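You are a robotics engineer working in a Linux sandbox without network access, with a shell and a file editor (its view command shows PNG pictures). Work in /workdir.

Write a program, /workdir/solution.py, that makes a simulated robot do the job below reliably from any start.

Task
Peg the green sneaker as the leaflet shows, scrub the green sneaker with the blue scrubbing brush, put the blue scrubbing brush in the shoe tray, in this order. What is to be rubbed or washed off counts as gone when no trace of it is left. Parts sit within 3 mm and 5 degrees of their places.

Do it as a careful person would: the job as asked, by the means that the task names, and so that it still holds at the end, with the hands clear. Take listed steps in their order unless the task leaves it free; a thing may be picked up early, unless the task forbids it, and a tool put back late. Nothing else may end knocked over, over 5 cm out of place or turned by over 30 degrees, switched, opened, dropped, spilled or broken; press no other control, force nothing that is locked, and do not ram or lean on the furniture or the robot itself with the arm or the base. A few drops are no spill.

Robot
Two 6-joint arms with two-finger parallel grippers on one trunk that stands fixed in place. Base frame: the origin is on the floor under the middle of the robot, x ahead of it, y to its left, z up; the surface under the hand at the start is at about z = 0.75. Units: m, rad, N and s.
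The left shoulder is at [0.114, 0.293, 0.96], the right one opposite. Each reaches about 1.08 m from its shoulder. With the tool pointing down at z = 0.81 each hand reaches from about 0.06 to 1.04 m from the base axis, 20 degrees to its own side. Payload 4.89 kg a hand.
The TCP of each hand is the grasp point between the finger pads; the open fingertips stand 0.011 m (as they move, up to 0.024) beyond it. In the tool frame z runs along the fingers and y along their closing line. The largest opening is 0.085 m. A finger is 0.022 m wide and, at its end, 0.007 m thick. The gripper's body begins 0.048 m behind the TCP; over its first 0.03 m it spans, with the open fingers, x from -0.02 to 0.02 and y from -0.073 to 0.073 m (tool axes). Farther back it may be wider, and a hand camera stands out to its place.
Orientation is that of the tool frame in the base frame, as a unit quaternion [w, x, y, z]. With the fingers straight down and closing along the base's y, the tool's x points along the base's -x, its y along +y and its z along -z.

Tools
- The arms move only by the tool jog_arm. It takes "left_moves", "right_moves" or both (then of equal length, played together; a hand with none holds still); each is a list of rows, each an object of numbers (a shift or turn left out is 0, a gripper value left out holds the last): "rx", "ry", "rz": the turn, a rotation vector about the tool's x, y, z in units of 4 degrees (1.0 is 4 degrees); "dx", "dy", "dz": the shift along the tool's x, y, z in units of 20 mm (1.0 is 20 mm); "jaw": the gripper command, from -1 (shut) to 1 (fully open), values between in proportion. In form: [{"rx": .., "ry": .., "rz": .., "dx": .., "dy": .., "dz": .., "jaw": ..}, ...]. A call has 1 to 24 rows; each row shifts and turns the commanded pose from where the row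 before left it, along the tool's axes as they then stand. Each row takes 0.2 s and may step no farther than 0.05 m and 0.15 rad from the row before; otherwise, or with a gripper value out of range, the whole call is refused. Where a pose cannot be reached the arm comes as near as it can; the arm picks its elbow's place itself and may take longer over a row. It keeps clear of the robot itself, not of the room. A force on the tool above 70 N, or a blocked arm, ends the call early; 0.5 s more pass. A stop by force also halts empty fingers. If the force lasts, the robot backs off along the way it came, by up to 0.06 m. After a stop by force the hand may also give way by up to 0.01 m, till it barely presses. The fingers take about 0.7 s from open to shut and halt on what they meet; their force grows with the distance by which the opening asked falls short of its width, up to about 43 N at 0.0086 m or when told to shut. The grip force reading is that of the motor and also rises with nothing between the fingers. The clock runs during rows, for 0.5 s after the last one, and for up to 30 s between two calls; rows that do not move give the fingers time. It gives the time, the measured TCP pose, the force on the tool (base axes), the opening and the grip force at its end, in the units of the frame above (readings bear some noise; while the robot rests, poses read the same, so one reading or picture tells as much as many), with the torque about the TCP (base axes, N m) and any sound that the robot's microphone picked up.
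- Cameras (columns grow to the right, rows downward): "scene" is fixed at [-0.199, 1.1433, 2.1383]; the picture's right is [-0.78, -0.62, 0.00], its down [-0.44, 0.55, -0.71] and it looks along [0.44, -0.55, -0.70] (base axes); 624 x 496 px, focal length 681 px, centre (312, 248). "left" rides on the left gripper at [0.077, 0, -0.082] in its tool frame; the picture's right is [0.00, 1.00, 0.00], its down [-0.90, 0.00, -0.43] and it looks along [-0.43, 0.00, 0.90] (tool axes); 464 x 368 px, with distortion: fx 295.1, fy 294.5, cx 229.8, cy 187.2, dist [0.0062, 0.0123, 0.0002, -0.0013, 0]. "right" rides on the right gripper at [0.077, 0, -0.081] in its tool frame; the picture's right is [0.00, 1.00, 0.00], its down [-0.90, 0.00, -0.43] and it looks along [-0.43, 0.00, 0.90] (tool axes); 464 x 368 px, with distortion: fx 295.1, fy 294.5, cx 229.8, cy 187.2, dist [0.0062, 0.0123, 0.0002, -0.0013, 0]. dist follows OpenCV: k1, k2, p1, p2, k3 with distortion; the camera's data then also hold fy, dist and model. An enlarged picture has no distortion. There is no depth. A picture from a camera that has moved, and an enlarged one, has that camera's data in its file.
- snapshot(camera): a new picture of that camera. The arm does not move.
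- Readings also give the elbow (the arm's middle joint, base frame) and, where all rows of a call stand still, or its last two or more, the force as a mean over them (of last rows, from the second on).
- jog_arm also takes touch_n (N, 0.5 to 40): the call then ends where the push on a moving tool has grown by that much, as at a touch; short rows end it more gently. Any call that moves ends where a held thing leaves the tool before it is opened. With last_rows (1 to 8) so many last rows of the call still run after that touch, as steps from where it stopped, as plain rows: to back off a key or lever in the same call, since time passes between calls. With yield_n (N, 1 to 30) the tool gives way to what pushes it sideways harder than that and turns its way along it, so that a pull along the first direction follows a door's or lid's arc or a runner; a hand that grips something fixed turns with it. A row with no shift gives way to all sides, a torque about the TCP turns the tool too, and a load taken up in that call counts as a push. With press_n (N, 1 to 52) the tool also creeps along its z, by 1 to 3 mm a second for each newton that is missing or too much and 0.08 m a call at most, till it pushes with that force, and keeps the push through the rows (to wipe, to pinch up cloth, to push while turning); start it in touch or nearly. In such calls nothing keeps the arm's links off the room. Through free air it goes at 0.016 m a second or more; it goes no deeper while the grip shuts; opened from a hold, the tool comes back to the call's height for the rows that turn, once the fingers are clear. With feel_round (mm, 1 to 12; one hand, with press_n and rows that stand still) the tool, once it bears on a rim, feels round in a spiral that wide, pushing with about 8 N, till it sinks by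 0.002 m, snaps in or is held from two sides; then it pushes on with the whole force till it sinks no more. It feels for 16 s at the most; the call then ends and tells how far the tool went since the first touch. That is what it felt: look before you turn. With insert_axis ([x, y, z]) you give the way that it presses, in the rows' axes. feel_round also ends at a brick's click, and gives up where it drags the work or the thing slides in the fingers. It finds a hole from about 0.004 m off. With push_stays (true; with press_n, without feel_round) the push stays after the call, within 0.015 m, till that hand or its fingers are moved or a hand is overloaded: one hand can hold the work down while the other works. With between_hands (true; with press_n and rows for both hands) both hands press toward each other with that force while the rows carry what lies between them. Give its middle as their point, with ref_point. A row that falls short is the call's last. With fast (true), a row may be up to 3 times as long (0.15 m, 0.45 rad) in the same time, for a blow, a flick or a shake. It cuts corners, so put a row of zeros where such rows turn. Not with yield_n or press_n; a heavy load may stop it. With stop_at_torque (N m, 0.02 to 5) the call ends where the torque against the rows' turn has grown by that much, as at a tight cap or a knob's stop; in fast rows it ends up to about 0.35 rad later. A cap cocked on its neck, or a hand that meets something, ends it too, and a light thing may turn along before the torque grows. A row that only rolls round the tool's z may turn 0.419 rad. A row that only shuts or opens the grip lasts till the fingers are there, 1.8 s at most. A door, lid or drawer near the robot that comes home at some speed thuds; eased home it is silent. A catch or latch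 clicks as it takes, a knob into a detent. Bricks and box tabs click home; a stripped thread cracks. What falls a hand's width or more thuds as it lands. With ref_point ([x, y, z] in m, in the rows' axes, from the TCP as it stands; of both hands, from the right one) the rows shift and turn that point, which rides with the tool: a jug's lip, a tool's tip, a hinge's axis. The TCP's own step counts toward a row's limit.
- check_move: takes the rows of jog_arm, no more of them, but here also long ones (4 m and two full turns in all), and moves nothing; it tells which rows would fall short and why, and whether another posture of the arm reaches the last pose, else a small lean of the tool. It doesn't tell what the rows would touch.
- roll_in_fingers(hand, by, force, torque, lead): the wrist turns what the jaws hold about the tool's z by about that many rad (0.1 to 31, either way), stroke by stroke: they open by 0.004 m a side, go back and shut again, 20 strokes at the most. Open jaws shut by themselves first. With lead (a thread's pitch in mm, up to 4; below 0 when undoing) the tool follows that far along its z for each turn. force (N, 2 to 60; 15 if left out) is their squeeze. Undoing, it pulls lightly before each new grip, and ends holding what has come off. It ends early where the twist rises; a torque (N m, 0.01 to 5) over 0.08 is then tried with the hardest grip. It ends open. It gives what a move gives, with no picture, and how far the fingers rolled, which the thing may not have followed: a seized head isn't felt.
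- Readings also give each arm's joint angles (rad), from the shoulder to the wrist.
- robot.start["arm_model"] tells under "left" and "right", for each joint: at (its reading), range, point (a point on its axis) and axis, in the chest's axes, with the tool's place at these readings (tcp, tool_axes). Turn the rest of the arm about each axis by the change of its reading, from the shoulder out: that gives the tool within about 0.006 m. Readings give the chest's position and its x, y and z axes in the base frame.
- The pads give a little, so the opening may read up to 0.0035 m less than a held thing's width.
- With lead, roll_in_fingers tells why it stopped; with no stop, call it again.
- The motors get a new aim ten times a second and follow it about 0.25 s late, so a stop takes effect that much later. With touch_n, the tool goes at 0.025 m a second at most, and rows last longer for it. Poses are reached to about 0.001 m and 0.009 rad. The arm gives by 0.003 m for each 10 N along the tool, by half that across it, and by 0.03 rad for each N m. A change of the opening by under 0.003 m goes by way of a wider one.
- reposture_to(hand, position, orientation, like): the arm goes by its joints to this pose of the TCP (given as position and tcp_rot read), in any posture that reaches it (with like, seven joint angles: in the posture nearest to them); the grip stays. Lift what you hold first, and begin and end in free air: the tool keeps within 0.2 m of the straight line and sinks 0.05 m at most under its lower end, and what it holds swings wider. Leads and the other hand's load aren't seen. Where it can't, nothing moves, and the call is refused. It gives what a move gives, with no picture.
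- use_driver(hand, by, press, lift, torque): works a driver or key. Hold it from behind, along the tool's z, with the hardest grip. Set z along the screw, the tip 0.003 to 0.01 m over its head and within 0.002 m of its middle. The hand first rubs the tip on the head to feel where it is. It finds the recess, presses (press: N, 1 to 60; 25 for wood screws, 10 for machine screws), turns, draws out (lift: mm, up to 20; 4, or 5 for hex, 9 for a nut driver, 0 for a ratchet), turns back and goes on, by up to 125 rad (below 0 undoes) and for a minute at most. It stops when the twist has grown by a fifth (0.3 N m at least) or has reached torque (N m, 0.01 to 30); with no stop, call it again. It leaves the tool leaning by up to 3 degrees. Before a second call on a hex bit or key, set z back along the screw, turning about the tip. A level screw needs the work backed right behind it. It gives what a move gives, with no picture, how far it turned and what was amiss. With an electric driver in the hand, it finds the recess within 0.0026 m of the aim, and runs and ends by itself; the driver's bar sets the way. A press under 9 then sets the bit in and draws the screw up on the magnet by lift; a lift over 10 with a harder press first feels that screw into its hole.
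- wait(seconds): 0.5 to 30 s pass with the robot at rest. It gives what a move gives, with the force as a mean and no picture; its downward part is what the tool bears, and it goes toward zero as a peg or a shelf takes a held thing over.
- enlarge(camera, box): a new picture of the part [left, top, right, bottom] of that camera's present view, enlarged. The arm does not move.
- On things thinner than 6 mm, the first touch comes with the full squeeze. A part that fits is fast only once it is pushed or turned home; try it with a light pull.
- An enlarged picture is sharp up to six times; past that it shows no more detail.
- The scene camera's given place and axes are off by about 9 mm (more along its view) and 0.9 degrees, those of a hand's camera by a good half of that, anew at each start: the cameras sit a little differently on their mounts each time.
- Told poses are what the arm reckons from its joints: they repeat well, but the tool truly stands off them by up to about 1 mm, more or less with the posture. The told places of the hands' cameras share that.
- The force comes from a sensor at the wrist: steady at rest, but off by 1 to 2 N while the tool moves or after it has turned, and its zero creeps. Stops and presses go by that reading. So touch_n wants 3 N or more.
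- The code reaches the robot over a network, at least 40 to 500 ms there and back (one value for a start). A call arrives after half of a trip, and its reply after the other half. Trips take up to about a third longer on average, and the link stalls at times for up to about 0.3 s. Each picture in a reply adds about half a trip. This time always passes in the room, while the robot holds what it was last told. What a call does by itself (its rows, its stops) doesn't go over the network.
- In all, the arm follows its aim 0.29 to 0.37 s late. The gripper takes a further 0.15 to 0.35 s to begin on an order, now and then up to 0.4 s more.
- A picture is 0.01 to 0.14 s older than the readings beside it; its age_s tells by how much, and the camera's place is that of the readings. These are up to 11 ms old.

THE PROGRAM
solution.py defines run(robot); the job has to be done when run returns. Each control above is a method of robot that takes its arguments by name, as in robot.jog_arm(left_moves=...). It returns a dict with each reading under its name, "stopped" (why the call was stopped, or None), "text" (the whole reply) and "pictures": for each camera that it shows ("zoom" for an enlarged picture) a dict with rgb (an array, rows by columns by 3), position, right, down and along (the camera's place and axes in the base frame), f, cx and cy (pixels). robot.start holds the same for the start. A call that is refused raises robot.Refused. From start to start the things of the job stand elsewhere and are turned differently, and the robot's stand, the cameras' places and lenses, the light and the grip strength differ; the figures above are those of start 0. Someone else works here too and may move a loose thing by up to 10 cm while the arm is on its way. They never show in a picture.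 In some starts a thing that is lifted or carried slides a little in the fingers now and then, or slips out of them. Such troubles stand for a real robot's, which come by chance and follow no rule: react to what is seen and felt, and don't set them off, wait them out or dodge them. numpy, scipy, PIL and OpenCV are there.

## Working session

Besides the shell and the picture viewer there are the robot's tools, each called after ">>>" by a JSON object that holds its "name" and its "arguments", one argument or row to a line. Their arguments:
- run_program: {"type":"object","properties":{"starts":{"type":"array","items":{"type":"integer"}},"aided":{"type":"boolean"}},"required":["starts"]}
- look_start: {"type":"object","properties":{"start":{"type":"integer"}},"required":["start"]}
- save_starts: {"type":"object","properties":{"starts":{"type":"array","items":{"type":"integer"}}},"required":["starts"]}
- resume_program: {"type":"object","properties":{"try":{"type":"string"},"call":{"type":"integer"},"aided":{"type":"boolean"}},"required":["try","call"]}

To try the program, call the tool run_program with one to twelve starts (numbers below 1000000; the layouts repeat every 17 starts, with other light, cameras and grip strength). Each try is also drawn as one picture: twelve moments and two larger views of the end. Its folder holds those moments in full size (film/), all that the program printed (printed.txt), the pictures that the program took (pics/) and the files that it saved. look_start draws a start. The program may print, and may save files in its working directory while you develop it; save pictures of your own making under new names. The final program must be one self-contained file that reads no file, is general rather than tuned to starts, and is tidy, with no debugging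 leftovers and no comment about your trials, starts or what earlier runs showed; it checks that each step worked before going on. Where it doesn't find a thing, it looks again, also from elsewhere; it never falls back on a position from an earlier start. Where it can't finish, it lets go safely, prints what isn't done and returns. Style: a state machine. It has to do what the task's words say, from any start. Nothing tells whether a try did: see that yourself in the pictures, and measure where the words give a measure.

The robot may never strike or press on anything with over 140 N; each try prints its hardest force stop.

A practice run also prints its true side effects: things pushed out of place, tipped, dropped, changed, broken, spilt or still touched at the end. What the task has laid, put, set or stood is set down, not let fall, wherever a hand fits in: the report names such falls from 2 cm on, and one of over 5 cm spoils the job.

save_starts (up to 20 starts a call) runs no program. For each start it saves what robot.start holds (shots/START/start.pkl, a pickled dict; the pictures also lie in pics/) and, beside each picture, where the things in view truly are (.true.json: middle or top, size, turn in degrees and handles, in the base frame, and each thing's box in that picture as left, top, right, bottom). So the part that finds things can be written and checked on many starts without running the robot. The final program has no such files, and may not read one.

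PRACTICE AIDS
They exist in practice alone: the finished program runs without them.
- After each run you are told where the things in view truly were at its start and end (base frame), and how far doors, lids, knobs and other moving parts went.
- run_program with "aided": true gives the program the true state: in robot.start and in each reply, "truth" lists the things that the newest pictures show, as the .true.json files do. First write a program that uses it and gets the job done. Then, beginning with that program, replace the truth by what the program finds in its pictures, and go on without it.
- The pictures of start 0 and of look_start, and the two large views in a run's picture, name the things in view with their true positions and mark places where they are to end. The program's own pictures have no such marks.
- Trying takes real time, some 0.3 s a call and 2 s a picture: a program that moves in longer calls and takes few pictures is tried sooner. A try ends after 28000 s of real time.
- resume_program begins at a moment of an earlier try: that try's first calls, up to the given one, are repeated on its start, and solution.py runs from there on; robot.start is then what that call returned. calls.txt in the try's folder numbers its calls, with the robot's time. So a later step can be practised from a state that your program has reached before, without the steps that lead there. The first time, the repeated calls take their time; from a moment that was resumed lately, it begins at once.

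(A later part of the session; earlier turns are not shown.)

```bash
cd /workdir/dev; cat src/b_shapes.py; cat src/d_hand.py
```

```text
# ---------------------------------------------------------------- what the things look like

# A tint weighs the square roots of red, green and blue so that an edge of the thing reads about 1.
GREEN, RED, BLUE = (-8, 8, 0), (5, -5, 0), (-4, 0, 4)
YELLOW, PALE_BLUE = (1.5, 3, -4.5), (-2, 0, 5)
LIGHT, DARK = (2, 2, 2), (-2.5, -1.5, -0.5)

# lines: edges on the surface, with the tint on their left as seen from above;
# bodies: convex parts whose outline shows; probes: pairs of points, the first richer in the tint;
# base: the height at which it lies; cell, yaws: the search's grid; step: the edges' sampling;
# need: the share of edges that must be found; plain: points of one colour; slack: how far a fit may
# leave its start, as shifts and turns in the thing's axes. A thing's origin is under its middle.
Shape = namedtuple("Shape", "lines bodies probes base cell yaws step need plain slack",
                   defaults=[None, (30, 30, 1, 0.3, 0.3, 15)])


def dot_probes(x, y, z, radius, tint):
    return [((x, y, z), tuple(point), tint) for point in ring(x, y, z, radius, 4)[:4]]


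def side_probes(lines, margin, step):
    probes = []
    for line, tint in lines:
        path = resample(line, step)
        for a, b in zip(path, path[1:]):
            middle = np.r_[(a + b)[:2] / 2, 10 * np.round((a + b)[2] / 20)]
            left = np.cross((0, 0, 1), b - a) * margin / norm((b - a)[:2])
            probes.append((middle + left, middle - left, tint))
    return probes


def rim_lines(length, width, z):
    """The straight parts of a tray's outer edge."""
    x, y = length / 2, width / 2
    return [(np.array(line) * (side, side, 1), LIGHT) for side in (1, -1)
            for line in ([(18 - x, -y, z), (x - 18, -y, z)], [(x, 18 - y, z), (x, y - 18, z)])]


# The cradle: x runs from heel to toe, y away from the fence.
SOCKETS = {"heel": (-163.0, -22.8), "toe": (163.7, -55.0), "lace": (4.4, 44.8)}
SOCKET_TOP = 23.0
FENCE = box((-133.7, 133.7), (-99.7, -90.5), (4.5, 59))
CRADLE = Shape(
    lines=rim_lines(390.3, 230.7, 22.3) + [(ring(x, y, SOCKET_TOP, 5.8), DARK) for x, y in SOCKETS.values()] * 2,
    bodies=[(FENCE, BLUE)],
    probes=[((x, -96, 55), (x, -96 + side, 55), BLUE) for x in (-125, -60, 60, 125) for side in (-45, 45)]
    + [((x, -96, 55), (1.3 * x, -96, 55), BLUE) for x in (-128, 128, -122, 122)]
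    + side_probes(rim_lines(390, 230, 20), 7, 70),
    base=TABLE, cell=4, yaws=np.arange(-180, 180, 3), step=4, need=0.52)

# A bar lies along x and has a hole near each end.
BAR_BODY = box((-83, 83), (-15, 15), (0, 18))
BAR = Shape(
    lines=[(ring(x, 0, 18.4, 3.5), DARK) for x in (-55, 55)] * 4,
    bodies=[(BAR_BODY, DARK)],
    probes=[probe for x in (-55, 55) for probe in dot_probes(x, 0, 18, 9, DARK)] * 2
    + [((x, 0, 18), (x, side, 18), DARK) for x in (-70, -20, 20, 70) for side in (-24, 24)],
    base=TABLE + 4, cell=1.5, yaws=np.arange(0, 180, 2), step=6, need=0.6,
    plain=box((-75, -68, *range(-42, 43, 7), 68, 75), (-9, 0, 9), (18,)),
    slack=(30, 30, 4, 0.3, 0.3, 15))
BAR_ON_EDGE = Shape(
    lines=[], bodies=[(box((-83, 83), (-9, 9), (0, 30)), DARK)],
    probes=[((x, 0, 30), (x, side, 30), DARK) for x in range(-72, 73, 36) for side in (-26, 26)]
    + [((x, 0, 30), (1.3 * x, 0, 30), DARK) for x in (-76, 76)] * 2,
    base=TABLE + 4, cell=2.5, yaws=np.arange(0, 180, 3), step=4, need=0.75,
    plain=box(range(-66, 67, 6), (0,), (30,)))

# A peg's frame is at its shoulder, over the pin.
PEG_BODY = np.concatenate([ring(0, 0, z, radius, 24) for z, radius in ((1, 10.8), (67.5, 10.8), (70.5, 9))])
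PEG = Shape(
    lines=[], bodies=[(PEG_BODY, YELLOW)],
    probes=[((0, 0, z), tuple(point), YELLOW) for z in (5, 35, 65) for point in ring(0, 0, z, 22, 4)[:4]]
    + [((0, 0, 65), (0, 0, 110), YELLOW), ((0, 0, 5), (0, 0, -45), YELLOW)] * 2,
    base=TABLE + 26, cell=3, yaws=[0], step=3, need=0.85)

PEG_LYING_DOWN = shift(35, 0, 11) @ turn(y=-90)   # its pin points along x
LYING_PEG = Shape(
    lines=[], bodies=[(apply(PEG_LYING_DOWN, PEG_BODY), YELLOW)],
    probes=[((x, 0, 20), (x, side, 20), YELLOW) for x in (-25, 0, 25) for side in (-19, 19)]
    + [((x, 0, 20), (1.6 * x, 0, 20), YELLOW) for x in (-28, 28)],
    base=TABLE + 2, cell=3, yaws=np.arange(0, 180, 10), step=3, need=0.7)

# The sneaker lies on its side: x runs to the toe, y from the sole to the collar.
SNEAKER_LINES = [
    ([(129.3, -62.7, 88), (119.3, -65.3, 95), (104.3, -68.7, 102), (79.3, -72.9, 107.5), (50, -75.3, 109),
      (19, -75.3, 104), (-21, -75.3, 92), (-61, -75.3, 84), (-101, -75.3, 80), (-121, -75.3, 74.5),
      (-136, -75.3, 66)], RED),
    ([(-139, -52, 61), (-121, -52.3, 72), (-101, -52.2, 77), (-51, -52.1, 83)], GREEN),
    ([(-54.7, -45.5, 84.5), (-88.2, -20.7, 82), (-100.7, -13.9, 80.5), (-120.7, -4.9, 73.5),
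      (-136.7, -2.8, 61.5)], GREEN),
    ([(-136, 12, 58), (-121, 12.5, 71), (-101, 10.6, 79), (-75.7, 10.9, 84), (-45.7, 17.5, 85),
      (-28.7, 13.6, 83.5), (-0.7, -3.6, 89), (17.6, -16.2, 95.5), (25.2, -25.5, 99.5), (21.4, -49.5, 101)], GREEN),
    ([(25, -52.5, 102), (59, -52.4, 106), (84.3, -48.9, 103.5), (104.3, -45.8, 98.5), (119.3, -42.4, 91)], GREEN),
    ([(-61.8, 77.5, 89), (-63.2, 68.9, 89.5), (-85.9, 62, 87.5), (-106.1, 52.4, 80.5)], GREEN)]
SNEAKER_OUTLINE = [(x, y, 65) for x, y in ((-146, -78), (-139, 57), (-45, 82), (-22, 73), (-22, 45), (35, 7),
                                           (142, -32), (148, -60), (70, -82), (-146, -78))]
SNEAKER = Shape(
    lines=SNEAKER_LINES, bodies=[],
    probes=side_probes(SNEAKER_LINES[1:], 7, 35)
    + [((x, y, 80), (-40, -8, 80), GREEN) for x, y in ((-50, 35), (-55, 60), (-75, 50))],
    base=TABLE + 4, cell=3, yaws=np.arange(-180, 180, 3), step=3, need=0.55)
# Lines over its panels, clear of the scuffs, on which suds show; each with a line of the same colour
# that they don't reach, and by how much the two may differ when the panel is clean.
BARE_GREEN, BARE_CREAM = [(-74, 32, 86), (-58, 50, 89)], [(-105, 0, 79), (-80, 2, 84)]
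PANELS = {
    "forefoot": ([(29, -36, 102), (60, -41, 104), (90, -40, 100), (26, -47, 102), (55, -48, 105), (80, -46, 103),
                  (105, -42, 97), (126, -36, 86), (126, -30, 84), (119, -25, 86), (70, -24, 98), (38, -19, 98)],
                 BARE_GREEN, 0.06),
    "side": ([(-66, -22, 86), (-52, -15, 88), (-49, -2, 88), (-38, -1, 89)], BARE_CREAM, 0.012),
    "heel": ([(-100, -46, 78), (-120, -46, 73), (-134, -47, 65), (-115, -41, 75), (-76, -41, 83), (-92, -31, 81),
              (-120, -30, 74), (-135, -30, 65), (-134, -21, 66), (-105, -23, 79)], BARE_GREEN, 0.06),
    "groove": ([(-54, -49.5, 83), (-100, -49.5, 77), (-120, -49.5, 72), (-132, -49, 65)], BARE_GREEN, 0.06),
    "collar": ([(-104, 16, 78), (-118, 16, 73), (-128, 17, 65), (-127, 31, 66), (-112, 43, 77), (-84, 42, 86),
                (-84, 36, 86), (-112, 36, 77), (-122, 28, 71), (-115, 20, 75), (-82, 23, 84)], BARE_GREEN, 0.06)}

# The brush lies with its bristles up or down; x runs from the head to the tail.
BRUSH_SIDE = np.array([(-117.5, 0, 8), (-113, 12, 8), (-99, 22, 7), (-79, 24.5, 5), (-60, 20.3, 4), (-45, 11.3, 5),
                       (-20, 8.3, 6), (10, 9.6, 6), (40, 11, 6), (90, 7.6, 6), (112.5, 7.5, 6), (118, 0, 7)])
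BRUSH_HEAD = -79.0
FLIP = shift(z=30) @ turn(x=180)


def brush_shape(side, tint, need):
    lines = [(side[::-1], tint), (side * (1, -1, 1), tint)]
    height = 10 * round(side[6, 2] / 10)
    probes = [((x, 0, height), (x, y, height), BLUE) for x in (-25, 15, 55) for y in (-20, 20)]
    return Shape(lines=lines, bodies=[], probes=probes + side_probes(lines, 6, 35),
                 base=TABLE, cell=3, yaws=np.arange(-180, 180, 3), step=3, need=need)


BRUSH_UP = brush_shape(BRUSH_SIDE, PALE_BLUE, 0.68)
BRUSH_DOWN = brush_shape(np.c_[BRUSH_SIDE[:, :2], (29, 28, 27, 25, 23) + (24,) * 7], (-6, 0, 6), 0.6)

TRAY = Shape(
    lines=rim_lines(341, 211, 12.5), bodies=[], probes=side_probes(rim_lines(341, 211, 12.5), 8, 45),
    base=TABLE, cell=4, yaws=np.arange(0, 180, 3), step=6, need=0.55)


# ---------------------------------------------------------------- moving

CLEAR = 950.0   # an empty hand passes over the things on the table at this height
OPEN = 85.0


class Setback(Exception):
    """A step didn't work out."""


def heading_of(tool):
    return wrap(np.degrees(np.arctan2(-tool[0, 1], tool[1, 1])), 20)


def at_height(tool, z):
    return shift(z=z - tool[2, 3]) @ tool


def rows_along(poses, step, swing):
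    """Rows of jog_arm that go straight from pose to pose."""
    rows = []
    for a, b in zip(poses, poses[1:]):
        way = untwist(inv(a) @ b)
        count = int(max(norm(way[:3]) / step, norm(way[3:]) / swing)) + 1
        for index in range(count):
            along = Rotation.from_rotvec(-way[3:] * index / count, degrees=True).apply(way[:3])
            values = np.r_[along / 20, way[3:] / 4] / count
            rows.append(dict(zip(("dx", "dy", "dz", "rx", "ry", "rz"), values.tolist())))
    return rows


def room(tool, opening, points):
    """How far the gripper and its camera stay from some points as they come in along the fingers."""
    local, half = apply(inv(tool), points), opening / 2
    local[:, 1] = abs(local[:, 1])
    parts = [((-11, half - 6), (11, half + 9, 22)), ((-16, 0), (16, half + 34, -19)),
             ((-38, 0), (38, 73, -48)), ((0, 0), (105, 35, -58))]
    return min(np.c_[low - local[:, :2], local - high].max(1).min() for low, high in parts)


class Hand:
    """One arm with its gripper and camera."""

    def __init__(self, robot, side, home, whereabouts):
        self.robot, self.side, self.home, self.whereabouts = robot, side, home, whereabouts
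        self.read(robot.start)
        self.aim = self.first_pose = self.pose
        self.mount = inv(self.pose) @ camera_pose(robot.start["pictures"][side])
        self.correction = np.eye(4)
        self.calibrated = False
        self.holding, self.put_back_at = False, None

    def read(self, reply):
        w, x, y, z = reply[self.side + "_tcp_rot"]
        self.pose = frame(Rotation.from_quat([x, y, z, w]).as_matrix(),
                          1000 * np.asarray(reply[self.side + "_position"]))
        self.gap = 1000 * reply[self.side + "_finger_gap"]
        self.force = norm(reply[self.side + "_contact_force"])

    def note_empty(self):
        self.holding = False
        self.whereabouts.append(self.pose)

    def jog(self, rows, **options):
        """Play rows as far as the arm reaches; returns why they were stopped, if they were."""
        for first in range(0, len(rows), 24):
            reply = self.robot.jog_arm(**{self.side + "_moves": rows[first:first + 24]}, **options)
            self.read(reply)
            if self.holding and self.gap < 6:
                self.aim = self.pose
                self.note_empty()
                raise Setback(f"the {self.side} hand lost what it held")
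            if reply["stopped"] or "out of reach" in reply["text"]:
                return reply["stopped"]
        return None

    def reaches(self, *goals):
        rows = rows_along([self.aim, *goals], 2000, 90)
        return "fall short" not in self.robot.check_move(**{self.side + "_moves": rows})["text"]

    def move(self, *goals, step=45.0, within=0.0):
        """Go through free air along straight lines; a corner just out of reach is cut."""
        for _ in range(len(goals) + 1):
            stopped = self.jog(rows_along([self.aim, *goals], step, 2 + step / 7.5))
            off = untwist(inv(goals[-1]) @ self.pose)
            if not stopped and norm(off[:3]) < 4 and norm(off[3:]) < 2.5:
                self.aim = goals[-1] @ twist(0.3 * off)
                return
            self.aim = self.pose
            if stopped or self.force > 14:
                raise Setback(stopped or f"something is in the {self.side} hand's way")
            misses = [norm((goal - self.pose)[:3, 3]) for goal in goals]
            if min(misses) > 60:
                break
            goals = goals[np.argmin(misses) + 1:] or goals[-1:]
        if norm(off[:3]) > within:
            raise Setback(f"the {self.side} hand can't get where it has to")

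    def way_to(self, goal, height=CLEAR):
        """The way up to a safe height, across, and down to a goal, turning within the wrist's range."""
        start, end = (at_height(pose, max(pose[2, 3], height)) for pose in (self.aim, goal))
        way = [start] if self.aim[2, 3] < height - 3 else []
        swing = heading_of(end) - heading_of(start)
        if abs(swing) > 150:
            way.append(shift(*(end - start)[:3, 3] / 2) @ spot(start) @ turn(z=swing / 2) @ inv(spot(start)) @ start)
        return way + ([end, goal] if goal[2, 3] < height - 3 else [goal])

    def travel(self, goal, height=CLEAR, **options):
        self.move(*self.way_to(goal, height), **options)

    def park(self):
        self.travel(self.home, within=np.inf)

    def touch(self, goal, force=4.0, step=5.0):
        """Go slowly till something is met; returns how far short of the goal that was."""
        self.jog(rows_along([self.aim, goal], step, 2), touch_n=force)
        self.aim = self.pose
        return norm(self.pose[:3, 3] - goal[:3, 3])

    def press(self, rows, force, **options):
        stopped = self.jog(rows, press_n=force, **options)
        self.aim = self.pose
        return stopped

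    def open(self, width):
        if self.holding:
            self.note_empty()
        self.jog([{"jaw": 2 * width / OPEN - 1}])

    def take(self, grip, height, least, most, short=4.0):
        """Come down on a thing from a height and grip it."""
        self.move(shift(z=height) @ grip, step=18)
        if self.touch(grip, 5) > short:
            raise Setback(f"the {self.side} hand met something on its way down")
        self.grip(least, most)

    def release(self, width, height=50.0):
        self.open(width)
        self.move(shift(z=height) @ self.aim, step=15, within=height)

    def lower(self, goal):
        """Lower what the hand holds till it stands, and let go."""
        self.touch(goal, 3.5, 4)
        self.release(min(self.gap + 14, OPEN))

    def set_down(self, goal, height=CLEAR):
        self.travel(shift(z=30) @ goal, height, step=25, within=20)
        self.lower(shift(z=-10) @ goal)

    def grip(self, least, most):
        """Shut the fingers on something of a known width."""
        self.jog([{"jaw": -1.0}])
        if not least < self.gap < most:
            self.open(min(OPEN, most + 8))
            raise Setback(f"the {self.side} hand gripped {self.gap:.0f} mm of nothing known")
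        self.holding, self.put_back_at = True, self.pose

    def viewpoint(self, target, distance, heading=0.0, lean=0.0, roll=0.0):
        """The pose from which a place lies in the part of the picture that the fingers leave free."""
        tool = down(heading, lean, roll)
        sight = tool @ self.mount @ turn(x=12) @ shift(z=distance)
        return shift(*(target[:3, 3] - sight[:3, 3])) @ tool

    def look(self):
        picture = self.robot.snapshot(camera=self.side)["pictures"][self.side]
        return View(picture, self.correction, self.mount, self.gap)

    def look_closely(self, target):
        """An enlarged picture of what lies round a place."""
        view, half = self.look(), np.array([100, 80])
        middle = np.clip(view.project(target[:3, 3]), half, view.rgb.shape[1::-1] - half)
        reply = self.robot.enlarge(camera=self.side, box=np.r_[middle - half, middle + half].astype(int).tolist())
        return View(reply["pictures"]["zoom"], self.correction, self.mount, self.gap)

    def look_at(self, target, *viewpoint):
        self.travel(self.viewpoint(target, *viewpoint), within=np.inf)
        return self.look()

    def calibrate(self, tour):
        """Learn how the camera sits on its mount from a tour of viewpoints."""
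        self.correction, matches = calibrate([self.look_at(*stop) for stop in tour])
        if matches < 100:
            raise Setback(f"the {self.side} camera's pictures have too little in common")
        self.calibrated = True

    def correct_height(self, error):
        """The tour leaves the camera's place along the fingers in doubt; a known height settles it."""
        self.correction = inv(self.mount) @ shift(z=error) @ self.mount @ self.correction
```

```bash
cd /workdir/dev; cat src/c_vision.py; cat hook.py; cat build.py
```

```text
# ---------------------------------------------------------------- seeing

ASKEW = (30, 30, 15, 20, 15, 15)   # the slack of a fit to a thing that has fallen


def camera_pose(picture):
    axes = np.column_stack([picture[key] for key in ("right", "down", "along")])
    return frame(Rotation.from_matrix(axes).as_matrix(), 1000 * np.asarray(picture["position"]))


def finger_outlines(gap):
    """Convex bodies in the tool frame that cover the fingers and their links."""
    half = gap / 2
    tip = np.interp(gap, (0, 45, 85), (24, 21, 10))
    finger = np.r_[box((-12, 12), (half - 1, half + 9), (tip,)),
                   box((-14, 14), (half - 1, half + 20), (tip - 42,))]
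    links = np.r_[box((-16, 16), (half - 1, half + 34), (tip - 42,)), box((-21, 21), (0, 70), (-55,))]
    return [body * (1, side, 1) for body in (finger, links) for side in (1, -1)]


class View:
    """One picture of a hand camera, with what the fingers hide marked as unseen."""

    def __init__(self, picture, correction, mount, gap):
        self.told = camera_pose(picture)
        self.pose = self.told @ correction
        self.tool = self.told @ inv(mount)
        self.rgb = picture["rgb"]
        self.matrix = np.array([[picture["f"], 0, picture["cx"] - 0.5],
                                [0, picture.get("fy", picture["f"]), picture["cy"] - 0.5], [0, 0, 1]])
        self.dist = np.asarray(picture.get("dist", np.zeros(5)), float)
        self.free = np.full(self.rgb.shape[:2], 255, np.uint8)
        for body in finger_outlines(gap):
            pixels = self.project(apply(self.tool, body))
            cv2.fillConvexPoly(self.free, cv2.convexHull(pixels.astype(np.int32)), 0)
        self.image = cv2.GaussianBlur(np.sqrt(self.rgb.astype(np.float32) / 255), (0, 0), 0.7)
        self.image[self.free == 0] = np.nan

    def depth(self, points):
        return np.maximum((points - self.pose[:3, 3]) @ self.pose[:3, 2], 5.0)

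    def project(self, points):
        flat = (points - self.pose[:3, 3]) @ self.pose[:3, :2] / self.depth(points)[..., None]
        x, y = flat[..., 0], flat[..., 1]
        k1, k2, p1, p2 = self.dist[:4]
        r = np.minimum(x * x + y * y, 1.5)
        gain = 1 + k1 * r + k2 * r * r
        flat = np.stack([x * gain + 2 * p1 * x * y + p2 * (r + 2 * x * x),
                         y * gain + 2 * p2 * x * y + p1 * (r + 2 * y * y)], -1)
        return flat * np.diag(self.matrix)[:2] + self.matrix[:2, 2]

    def sample(self, pixels):
        """Colours at a 2-D array of pixels; NaN where nothing is seen."""
        return cv2.remap(self.image, pixels.astype(np.float32), None, cv2.INTER_LINEAR,
                         borderValue=(np.nan,) * 3)

    def colours(self, pose, points):
        return self.sample(self.project(apply(pose, points))[None])[0]


def calibrate(views):
    """The camera's true pose on its mount, from the features that pairs of views share."""
    sift = cv2.SIFT_create(contrastThreshold=0.015, enable_precise_upscale=True)
    rays, marks = [], []
    for view in views:
        grey = cv2.createCLAHE(2.0, (4, 4)).apply(cv2.cvtColor(view.rgb, cv2.COLOR_RGB2GRAY))
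        keys, mark = sift.detectAndCompute(grey, cv2.erode(view.free, np.ones((15, 15))))
        flat = cv2.undistortPoints(np.array([[key.pt] for key in keys]), view.matrix, view.dist)
        rays.append(np.c_[flat[:, 0], np.ones(len(keys))])
        marks.append(np.sqrt(mark / mark.sum(1, keepdims=True)))
    pairs = []
    for i, j in itertools.combinations(range(len(views)), 2):
        gap = np.sqrt(np.maximum(2 - 2 * marks[i] @ marks[j].T, 0))
        best, (first, second) = gap.argmin(1), np.sort(gap, 1)[:, :2].T
        good = np.flatnonzero((first < 0.8 * second) & (gap.argmin(0)[best] == np.arange(len(best))))
        pairs += [np.r_[i, j, rays[i][k], rays[j][best[k]]] for k in good]
    pairs = np.array(pairs)
    told = np.array([view.told for view in views])

    def misses(step, pairs):
        """By how many pixels each pair of rays fails to meet, and how far off it does."""
        one, two = (told @ twist(step))[pairs[:, :2].astype(int).T]
        a = np.einsum("nij,nj->ni", one[:, :3, :3], pairs[:, 2:5] / norm(pairs[:, 2:5], axis=1)[:, None])
        b = np.einsum("nij,nj->ni", two[:, :3, :3], pairs[:, 5:8] / norm(pairs[:, 5:8], axis=1)[:, None])
        base, normal = two[:, :3, 3] - one[:, :3, 3], np.cross(a, b)
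        spread = np.hypot(norm(np.cross(base, a), axis=1), norm(np.cross(base, b), axis=1))
        reach = (np.cross(base, b) * normal).sum(1) / ((normal ** 2).sum(1) + 1e-12)
        return views[0].matrix[0, 0] * (base * normal).sum(1) / (spread + 1e-9), reach

    step = np.zeros(6)
    for limit, scale in ((15, 3), (4, 1), (1.5, 0.4)):
        miss, reach = misses(step, pairs)
        kept = pairs[(abs(miss) < limit) & (reach > 150) & (reach < 650)]
        _, group, size = np.unique(kept[:, :2] @ (100, 1), return_inverse=True, return_counts=True)
        weight = np.sqrt(np.minimum(1, 60 / size[group]))
        step = least_squares(
            lambda s: np.r_[weight * np.arcsinh(misses(s, kept)[0] / scale), s / (8, 8, 8, 1, 1, 1)], step).x
    return twist(step), len(kept)


def edge_samples(view, shape, pose):
    """Points on the shape's edges, the picture's directions across them, and their tints."""
    paths = [(resample(line, shape.step), tint) for line, tint in shape.lines]
    for body, tint in shape.bodies:
        hull = cv2.convexHull(view.project(apply(pose, body)).astype(np.float32),
                              clockwise=True, returnPoints=False)[:, 0]
        paths.append((resample(body[np.r_[hull, hull[0]]], shape.step), tint))
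    points = np.concatenate([(path[1:] + path[:-1]) / 2 for path, _ in paths])
    along = np.concatenate([np.diff(view.project(apply(pose, path)), axis=0) for path, _ in paths])
    tints = np.concatenate([np.tile(tint, (len(path) - 1, 1)) for path, tint in paths])
    return points, along[:, ::-1] * (1, -1) / (norm(along, axis=1)[:, None] + 1e-9), tints


def find_edges(view, shape, pose, reach):
    """For each sample in view: its point, normal, edge pixel, edge strength and pixels per mm."""
    points, normals, tints = edge_samples(view, shape, pose)
    pixels = view.project(apply(pose, points))
    scale = view.matrix[0, 0] / view.depth(apply(pose, points))
    span = np.maximum(reach * scale, 2.0)[:, None]
    width = np.maximum(0.7 * scale, 1.5)[:, None]
    offsets = span * np.linspace(-1, 1, 41)
    before, after = (view.sample(pixels[:, None] + (offsets + side)[..., None] * normals[:, None])
                     for side in (-width, width))
    rise = np.einsum("nmc,nc->nm", after - before, tints)
    seen = np.isfinite(rise[:, 20])
    rise = np.fmax(rise, 0)
    near = (rise * np.exp(-0.7 * (offsets / span) ** 2)).argmax(1)
    peak = np.where(abs(np.arange(41) - near[:, None]) <= 1.5 * width / span * 20, rise, 0)
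    strength = peak.max(1)
    peak = np.maximum(peak - 0.75 * strength[:, None], 0) + 1e-12
    found = pixels + normals * ((peak * offsets).sum(1) / peak.sum(1))[:, None]
    return [column[seen] for column in (points, normals, found, strength, scale)]


def fit(views, shape, start, slack=None, reach=6.0, in_view=0.4, pivot=shift()):
    """Refine a pose on the edges. Returns it and the share of edges that bear it out."""
    def moved(step):
        return start @ pivot @ twist(step) @ inv(pivot)

    def errors(step, edges):
        pose = moved(step)
        return np.concatenate([((view.project(apply(pose, points)) - found) * normals).sum(1)
                               / np.maximum(0.5 * scale, 0.7)
                               for view, (points, normals, found, _, scale) in zip(views, edges)])

    step = np.zeros(6)
    for span in np.geomspace(reach, 2.0, 8):
        edges = [find_edges(view, shape, moved(step), span) for view in views]
        strength = np.concatenate([edge[3] for edge in edges])
        if len(strength) < 12:
            return start, 0.0
        for _ in range(3):
            error = errors(step, edges)
            slope = np.column_stack([errors(step + nudge, edges) - error for nudge in 0.01 * np.eye(6)]) / 0.01
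            weight = np.clip(2 * strength - 0.3, 0, 1) / (1 + (error / (0.5 * span)) ** 2) ** 2
            prior = 4 / np.square(slack or shape.slack)
            step = step - np.linalg.solve(slope.T @ (weight[:, None] * slope) + np.diag(prior),
                                          slope.T @ (weight * error) + prior * step)
    pose = moved(step)
    total = sum(len(edge_samples(view, shape, pose)[0]) for view in views)
    borne = (strength > 0.25) & (abs(errors(step, edges)) < 2.0)
    return pose, borne.sum() / max(len(borne), in_view * total)


def search(view, shape, centre, span):
    """Rough poses, best first, at which the shape's probes respond within span of a place."""
    cell = shape.cell
    places = np.array([probe[:2] for probe in shape.probes], float)
    size = 2 * int(span / cell) + 1
    rim = int(norm(places[..., :2], axis=2).max() / cell) + 2
    axis = cell * (np.arange(size + 2 * rim) - size // 2 - rim)
    layers = {}

    def layer(place, tint):
        key = (round(place[2]), tint)
        if key not in layers:
            grid = np.stack(np.meshgrid(axis, axis, [place[2]], indexing="ij"), -1)[:, :, 0]
            layers[key] = view.sample(view.project(grid + (*centre[:2, 3], shape.base))) @ np.float32(tint)
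        i, j = rim + np.round(place[:2] / cell).astype(int)
        return layers[key][i:i + size, j:j + size]

    best, best_yaw = np.zeros((2, size, size), np.float32)
    for yaw in shape.yaws:
        score = sum(np.minimum(np.fmax(layer(inner, probe[2]) - layer(outer, probe[2]), 0), 0.7)
                    for (inner, outer), probe in zip(apply(turn(z=yaw), places), shape.probes))
        best_yaw[score > best] = yaw
        best = np.maximum(best, score)
    best = cv2.GaussianBlur(best, (0, 0), 0.7)
    around = cv2.dilate(best, np.ones((2 * int(8 / cell) + 1,) * 2))
    peaks = np.argwhere((best == around) & (best > 0.25 * len(places)))
    for i, j in sorted(peaks.tolist(), key=lambda peak: -best[tuple(peak)]):
        pose = shift(*centre[:2, 3] + axis[[rim + i, rim + j]], shape.base) @ turn(z=best_yaw[i, j])
        if is_plain(view, shape, pose):
            yield pose


def is_plain(view, shape, pose):
    """Whether the part of a thing that has no marks shows none."""
    if shape.plain is None:
        return True
    colours = view.colours(pose, shape.plain)
    colours = colours[np.isfinite(colours[:, 0])]
    return len(colours) > 10 and np.percentile(abs(colours - np.median(colours, 0)).max(1), 85) < 0.06


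def detect(view, shape, centre, span, count=4):
    """The poses of all things of a shape that the view shows near a place, best first."""
    found = []
    roughs = [level(centre, shape.base), *itertools.islice(search(view, shape, centre, span), count)]
    fits = [fit([view], shape, rough, reach=shape.cell + 5, in_view=0.8) for rough in roughs]
    for pose, share in sorted(fits, key=lambda entry: -entry[1]):
        if share >= shape.need and is_plain(view, shape, pose) and all(apart(pose, other) > 20 for other in found):
            found.append(pose)
    return found


def detect_askew(view, shapes, centre, span):
    """Shapes and rough poses of things that may lie propped on others, best first."""
    found = []
    for shape, lift in itertools.product(shapes, (0, 10, 20, 32)):
        for rough in itertools.islice(search(view, shape._replace(base=shape.base + lift), centre, span), 3):
            pose, share = fit([view], shape, rough, ASKEW, shape.cell + 6, 0.8)
            if share >= 0.75 * shape.need and is_plain(view, shape, pose):
                found.append((share, shape, pose))
    return [entry[1:] for entry in sorted(found, key=lambda entry: -entry[0])]


def pin_contrast(views, peg):
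    """How much the place of a lying peg's pin differs from what is beside it."""
    pin, beside = (box((41, 45, 49), y, (13,)) for y in ((-3, -1.5, 0, 1.5, 3), (-12, -10, 10, 12)))
    return np.nansum([abs(view.colours(peg, pin) - np.median(view.colours(peg, beside), 0)).mean()
                      for view in views])


def bristles_up(views, brush):
    """Whether the brush's head shows white rather than the blue of its handle."""
    head, handle = (np.nanmedian([view.colours(brush, box(x, (-3, 0, 3), (12,))) @ BLUE for view in views])
                    for x in (range(-95, -62, 4), range(-20, 60, 10)))
    return head < 0.6 * handle


def suds_left(views, sneaker):
    """For each panel, how bluish it is at its worst, as a share of its limit; a glint shows in one view only."""
    def blueness(line):
        colours = np.array([view.colours(sneaker, resample(line, 0.5)) for view in views])
        blue = np.fmin.reduce(colours[..., 2] / colours[..., 1])
        return np.convolve(blue[np.isfinite(blue)], np.full(10, 0.1), "valid")

    return {name: (blueness(line).max() - np.median(blueness(bare))) / limit
            for name, (line, bare, limit) in PANELS.items()}




# ======== development hook ========
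import pickle, time, sys, traceback
_ZOOM=False
_LOG=open('log.txt','w',buffering=1); _S=dict(n=0,t=0,pic=0,truth=[]); _NAMES=('rest bar','holding peg','green sneaker','blue scrubbing brush','scrubbing cradle','shoe tray')
np.set_printoptions(precision=1,suppress=True,linewidth=200)
def _log(*a): print('%4d %6.1f'%(_S['n'],_S['t']),*a,file=_LOG)
def _pp(P): return '(%.1f %.1f %.1f | yaw %.1f tilt %.1f)'%(*P[:3,3],yaw_of(P),tilt_of(P))
def _sn(shape):
    for k,v in globals().items():
        if isinstance(v,Shape) and v.lines is shape.lines and v.bodies is shape.bodies: return k
    return '?'
class _Robot:
    def __init__(s,r): s._r=r; s.start=r.start; s.Refused=r.Refused
    def __getattr__(s,name):
        f=getattr(s._r,name)
        def call(**kw):
            key=next((k for k in kw if k.endswith('_moves')),None)
            if name=='jog_arm' and _S.get('drop') is not None and len(kw)==1 and getattr(_S['job'],key[:-6]).holding and 'dx' in kw[key][0]:
                if _S['drop']<len(kw[key]):
                    H=getattr(_S['job'],key[:-6]); k=_S['drop']; _S['drop']=None; rows=[dict(x) for x in kw[key][:k+4]]; rows[k]['jaw']=min(1,2*(H.gap+16)/85-1)
                    _log('FORCED DROP'); call(**{key:rows}); return call(**{key:[{'jaw':-1.0}]})
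                _S['drop']-=len(kw[key])
            r=f(**kw); _S['n']+=1; _S['t']=r.get('t',_S['t'])
            if name in('jog_arm','wait'):
                h='left' if 'left_moves' in kw else 'right'; rows=kw.get(h+'_moves',[]); o={k:(np.round(v,2).tolist() if isinstance(v,list) else v) for k,v in kw.items() if 'moves' not in k}
                known={'stopped','text','t','pictures','truth','chest position','chest axes'}
                extra={k:v for k,v in r.items() if k not in known and not k.startswith(('left','right'))}
                _log('   jog',h[0],len(rows),o or '',rows[0].get('jaw','') if rows else '',np.array(r[h+'_position'])*1000,'F',r[h+'_contact_force'],'M',r[h+'_moment'],'gap',r[h+'_finger_gap'],r[h+'_grip_force'],(r['stopped'] or '')[11:].replace('hand): the force on the tool changed by as much as was asked','touch')[:70].split('; the comm')[0],{k:str(v)[:60] for k,v in extra.items() if 'row' not in str(v)} or '')
                if 'out of reach' in r['text']: i=r['text'].index('out of reach'); _log('   REACH',r['text'][max(0,i-80):i+260].replace('\n',' | '),r[h+'_joint angles'],r[h+'_elbow'])
            elif name=='check_move': _log('   check',r['text'][:60])
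            else:
                t=r.get('truth',[]); t=t.get('things',t) if isinstance(t,dict) else t; _S['truth']=[x for x in t if x['name'] in _NAMES and 'centre' in x]
                p=dict(list(r['pictures'].values())[0]); p['rgb']=cv2.imencode('.png',p['rgb'])[1]; _S['last']=p
                if name=='enlarge': pickle.dump(dict(pic=p,truth=_S['truth'],corr=_S['corr'],mount=_S['mount'],gap=_S['gap']),open('z%04d.pkl'%_S['n'],'wb'))
                _log('  ',name,'; '.join('%s %s %s/%s'%(x['name'].split()[-1],[round(1000*c) for c in x['centre']],x.get('yaw'),x.get('tilt')) for x in _S['truth']))
            return r
        return call
_look=Hand.look
def _look2(s,*a,**k):
    v=_look(s,*a,**k); _S.update(corr=s.correction,mount=s.mount,gap=s.gap)
    pickle.dump(dict(pic=_S['last'],truth=_S['truth'],corr=s.correction,mount=s.mount,gap=s.gap,side=s.side),open('v%04d.pkl'%_S['n'],'wb'))
    return v
Hand.look=_look2
_fit=fit; _S['quiet']=0
def fit(views,shape,start,*a,**k):
    p,q=_fit(views,shape,start,*a,**k)
    _S.setdefault('fits',[]).append((_S['n'],_sn(shape),start,p,q))
    if not _S['quiet'] or q>=0.5 and _S['quiet']==1: _log('     fit',_sn(shape),_pp(p),'q %.2f'%q,'d',untwist(inv(start)@p))
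    return p,q
_da=detect_askew
def detect_askew(*a,**k):
    _S['quiet']=2; t=time.process_time(); r=_da(*a,**k); _S['quiet']=0; _log('     askew',len(r),'%.1fs'%(time.process_time()-t)); return r
_detect=detect
def detect(*a,**k):
    _S['quiet']=1; r=_detect(*a,**k); _S['quiet']=0; _log('     detect',_sn(a[1]),len(r)); return r
_ih=Job.in_hand
def _ih2(s,shape,*a,**k):
    _S['quiet']=2; n=len(_S.setdefault('fits',[])); g0=s.grip
    try: res=_ih(s,shape,*a,**k)
    finally: _S['quiet']=0; q=max([f[4] for f in _S['fits'][n:]]+[0])
    _log('     in_hand',_sn(shape),_pp(s.left.pose@inv(s.grip)),'q %.2f of %d'%(q,len(_S['fits'])-n),'slid',untwist(g0@inv(s.grip)))
    return res
Job.in_hand=_ih2
_sl=suds_left
def suds_left(views,sn):
    r=_sl(views,sn); _log('     SUDS',{k:round(float(v),3) for k,v in r.items()},_pp(sn),'in cradle',untwist(inv(_S['job'].cradle)@sn)); return r
_bu=bristles_up
def bristles_up(*a):
    r=_bu(*a); _log('     bristles_up',r); return r
def _wrap(name):
    f=getattr(Job,name)
    def g(s):
        d={k:v for k,v in s.__dict__.items() if k not in('left','right','robot','troubles') and not callable(v)}
        for h in('left','right'): d[h]={k:v for k,v in getattr(s,h).__dict__.items() if k!='robot'}
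        d['lanes']=[tuple(l) for l in d['lanes']]
        pickle.dump((name,d),open('state%04d.pkl'%_S['n'],'wb')); _log('STATE',name)
        pickle.dump(_S.get('fits',[]),open('fits.pkl','wb'))
        _S['job']=s; _S['drop']=None; _S['state']=name
        for st,vis,lo,hi in _DROPS:
            if st==name and s.visits[name]==vis: _S['drop']=int(_S['rng'].integers(lo,hi))
        try: return f(s)
        except Setback as e: _log('SETBACK',e); raise
    setattr(Job,name,g)
for _n in _STATES: _wrap(_n)
def _final(job):
    H=job.left; sn=job.sneaker; _log('FINAL LOOK')
    for x,roll in((-80,12),(0,0),(85,-12)):
        T=sn@shift(x,-15,88); H.travel(H.viewpoint(T,215,yaw_of(sn)+90,-14,roll),within=np.inf); H.look_closely(T)
    H.park()
def run(robot):
    r=_Robot(robot); _S['rng']=np.random.default_rng(int(robot.start['pictures']['left']['rgb'].sum())+_SEED if robot.start.get('pictures') else _SEED)
    if _RESUME:
        name,d=pickle.loads(bytes.fromhex(_RESUME)); _S['n']=_CALL
        job=Job.__new__(Job)
        for h in('left','right'):
            H=Hand.__new__(Hand); H.__dict__.update(d.pop(h)); H.robot=r; H.__dict__.setdefault('first_pose',H.home); H.home=dict(left=LEFT_HOME,right=RIGHT_HOME)[h]; d[h]=H
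        r0=type('R',(),{})(); job.__dict__.update(d); 
        job.visits[name]-=1; job.troubles=(Setback,r.Refused)
        for k,v in _DEFAULTS.items(): job.__dict__.setdefault(k,v)
        job.survey=lambda: _JUMP or name
    else: job=Job(r)
    for k in _STOP: setattr(job,k,lambda:'done')
    try:
        job.run()
        if _ZOOM and not job.undone: _final(job)
    except Exception: _log(traceback.format_exc()); raise
    finally: pickle.dump(_S.get('fits',[]),open('fits.pkl','wb')); _log('END')
"""build.py [final] [resume=run:call] [stop=state,..] [jump=state]"""
import sys,glob,re
src=''.join(open(f).read() for f in sorted(glob.glob('/workdir/dev/src/*.py')))
A=dict((a.split('=')+[''])[:2] for a in sys.argv[1:])
if 'final' not in A:
    if 'extra' in A: src+='\n'+open(A['extra']).read()
    job=src[src.index('    # -------- states'):]
    states=[n for n in re.findall(r'    def (\w+)\(self\):',job) if re.search(r'"%s"'%n,src)]
    blob,call='',0
    if 'resume' in A:
        run,call=A['resume'].split(':'); call=int(call); blob=open('/workdir/runs/%s/state%04d.pkl'%(run,call),'rb').read().hex()
    src+='\n_STATES=%r\n_RESUME=%r\n_CALL=%r\n_STOP=%r\n_JUMP=%r\n_DEFAULTS=%s\n'%(states,blob,call,[s for s in A.get('stop','').split(',') if s],A.get('jump'),A.get('defaults','{}'))+'_DROPS=%r\n_SEED=%s\n'%([(x.split(':')[0],*map(int,x.split(':')[1:])) for x in A.get('drops','').split(',') if x],A.get('seed',0))+open('/workdir/dev/hook.py').read()
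    print(states)
open('/workdir/solution.py','w').write(src); compile(src,'solution.py','exec'); print(len(src.splitlines()),'lines')
```

```bash
cd /workdir/dev; cat ed.py; cat sm; cat st; ./st 044_start86; 
```

```text
class F:
    def __init__(s,name): import glob; s.p=glob.glob('/workdir/dev/src/%s_*.py'%name)[0]; s.s=open(s.p).read()
    def rep(s,a,b):
        assert s.s.count(a)==1,(a,s.s.count(a)); s.s=s.s.replace(a,b); open(s.p,'w').write(s.s); return s
    def between(s,a,b,new):
        i=s.s.index(a); j=s.s.index(b,i); s.s=s.s[:i]+new+s.s[j:]; open(s.p,'w').write(s.s); return s
#!/bin/bash
# sm PREFIX : summary of a batch
for d in /workdir/runs/$1*; do r=$(basename $d); echo -n "$r: "; ./st $r | tr ' ' '\n' | grep -v "^[0-9]*:\(check_\|set_\|survey\)" | tr '\n' ' '; echo; grep SUDS $d/log.txt | sed 's/.*SUDS/   /; s/(.*in cradle//' | cut -c1-160; python sn.py $r | awk '{print "    ",$2,$3,"...",$(NF-1),$NF}'; grep in_hand $d/log.txt | python -c "
import sys,re,numpy as np
o=[]
for l in sys.stdin:
    v=np.array(re.search(r'slid \[(.*)\]',l).group(1).split(),float)
    if abs(v[3:]).max()>4 or abs(v[:3]).max()>6: o.append('%s:%s%s'%(l.split()[0],l.split()[3],v.round().astype(int).tolist()))
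if o: print('     slid',' '.join(o).replace(', ',','))"; done
#!/bin/bash
# st RUN : states in one line
awk '/STATE/{printf "%s:%s ", $1,$4} /SETBACK|FORCED/{$2="";printf "[%s] ", $0} END{print "t="$2}' /workdir/runs/$1/log.txt
0:survey 17:check_bars 19:take_bar 28:set_bar 36:check_bars 38:take_bar 50:take_bar 59:set_bar 67:check_bars 69:check_sneaker 71:take_sneaker 77:lay_sneaker 91:check_sneaker 93:take_sneaker 99:lay_sneaker 105:check_sneaker 107:check_pegs 109:take_peg 121:set_peg [121  FORCED DROP] [123  SETBACK the left hand lost what it held] 126:check_pegs 128:retrieve_peg 143:retrieve_peg 149:stand_peg [152  SETBACK the thing is no longer where it was seen] 155:retrieve_peg [161  SETBACK stopped in row 15 (left hand): the arm was blocked; the commanded pose is now the measured one] 164:check_pegs 166:retrieve_peg [178  SETBACK the left hand gripped 82 mm of nothing known] 181:check_pegs 183:retrieve_peg [189  SETBACK stopped in row 19 (left hand): the arm was blocked (forearm on something outside); the commanded pose is now the measured one] 192:check_pegs 194:retrieve_peg 210:retrieve_peg 216:stand_peg 233:take_peg 246:set_peg 257:check_pegs 259:take_peg 271:set_peg [271  FORCED DROP] [273  SETBACK the left hand lost what it held] 276:check_pegs 278:retrieve_peg 294:retrieve_peg 300:stand_peg 317:take_peg 330:set_peg 341:check_pegs 343:take_peg 355:set_peg [355  FORCED DROP] [357  SETBACK the left hand lost what it held] 360:check_pegs 362:retrieve_peg 379:retrieve_peg 385:stand_peg 402:take_peg 415:set_peg 425:check_pegs 427:take_brush 447:hand_over [449  FORCED DROP] [451  SETBACK the right hand lost what it held] 453:retrieve_brush 465:hand_over [472  SETBACK the brush isn't seen in the right hand] 475:hand_over [479  SETBACK the brush isn't seen in the right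 hand] 481:hand_over [485  SETBACK the brush isn't seen in the right hand] 488:hand_over [492  SETBACK the brush isn't seen in the right hand] t=854.1
```

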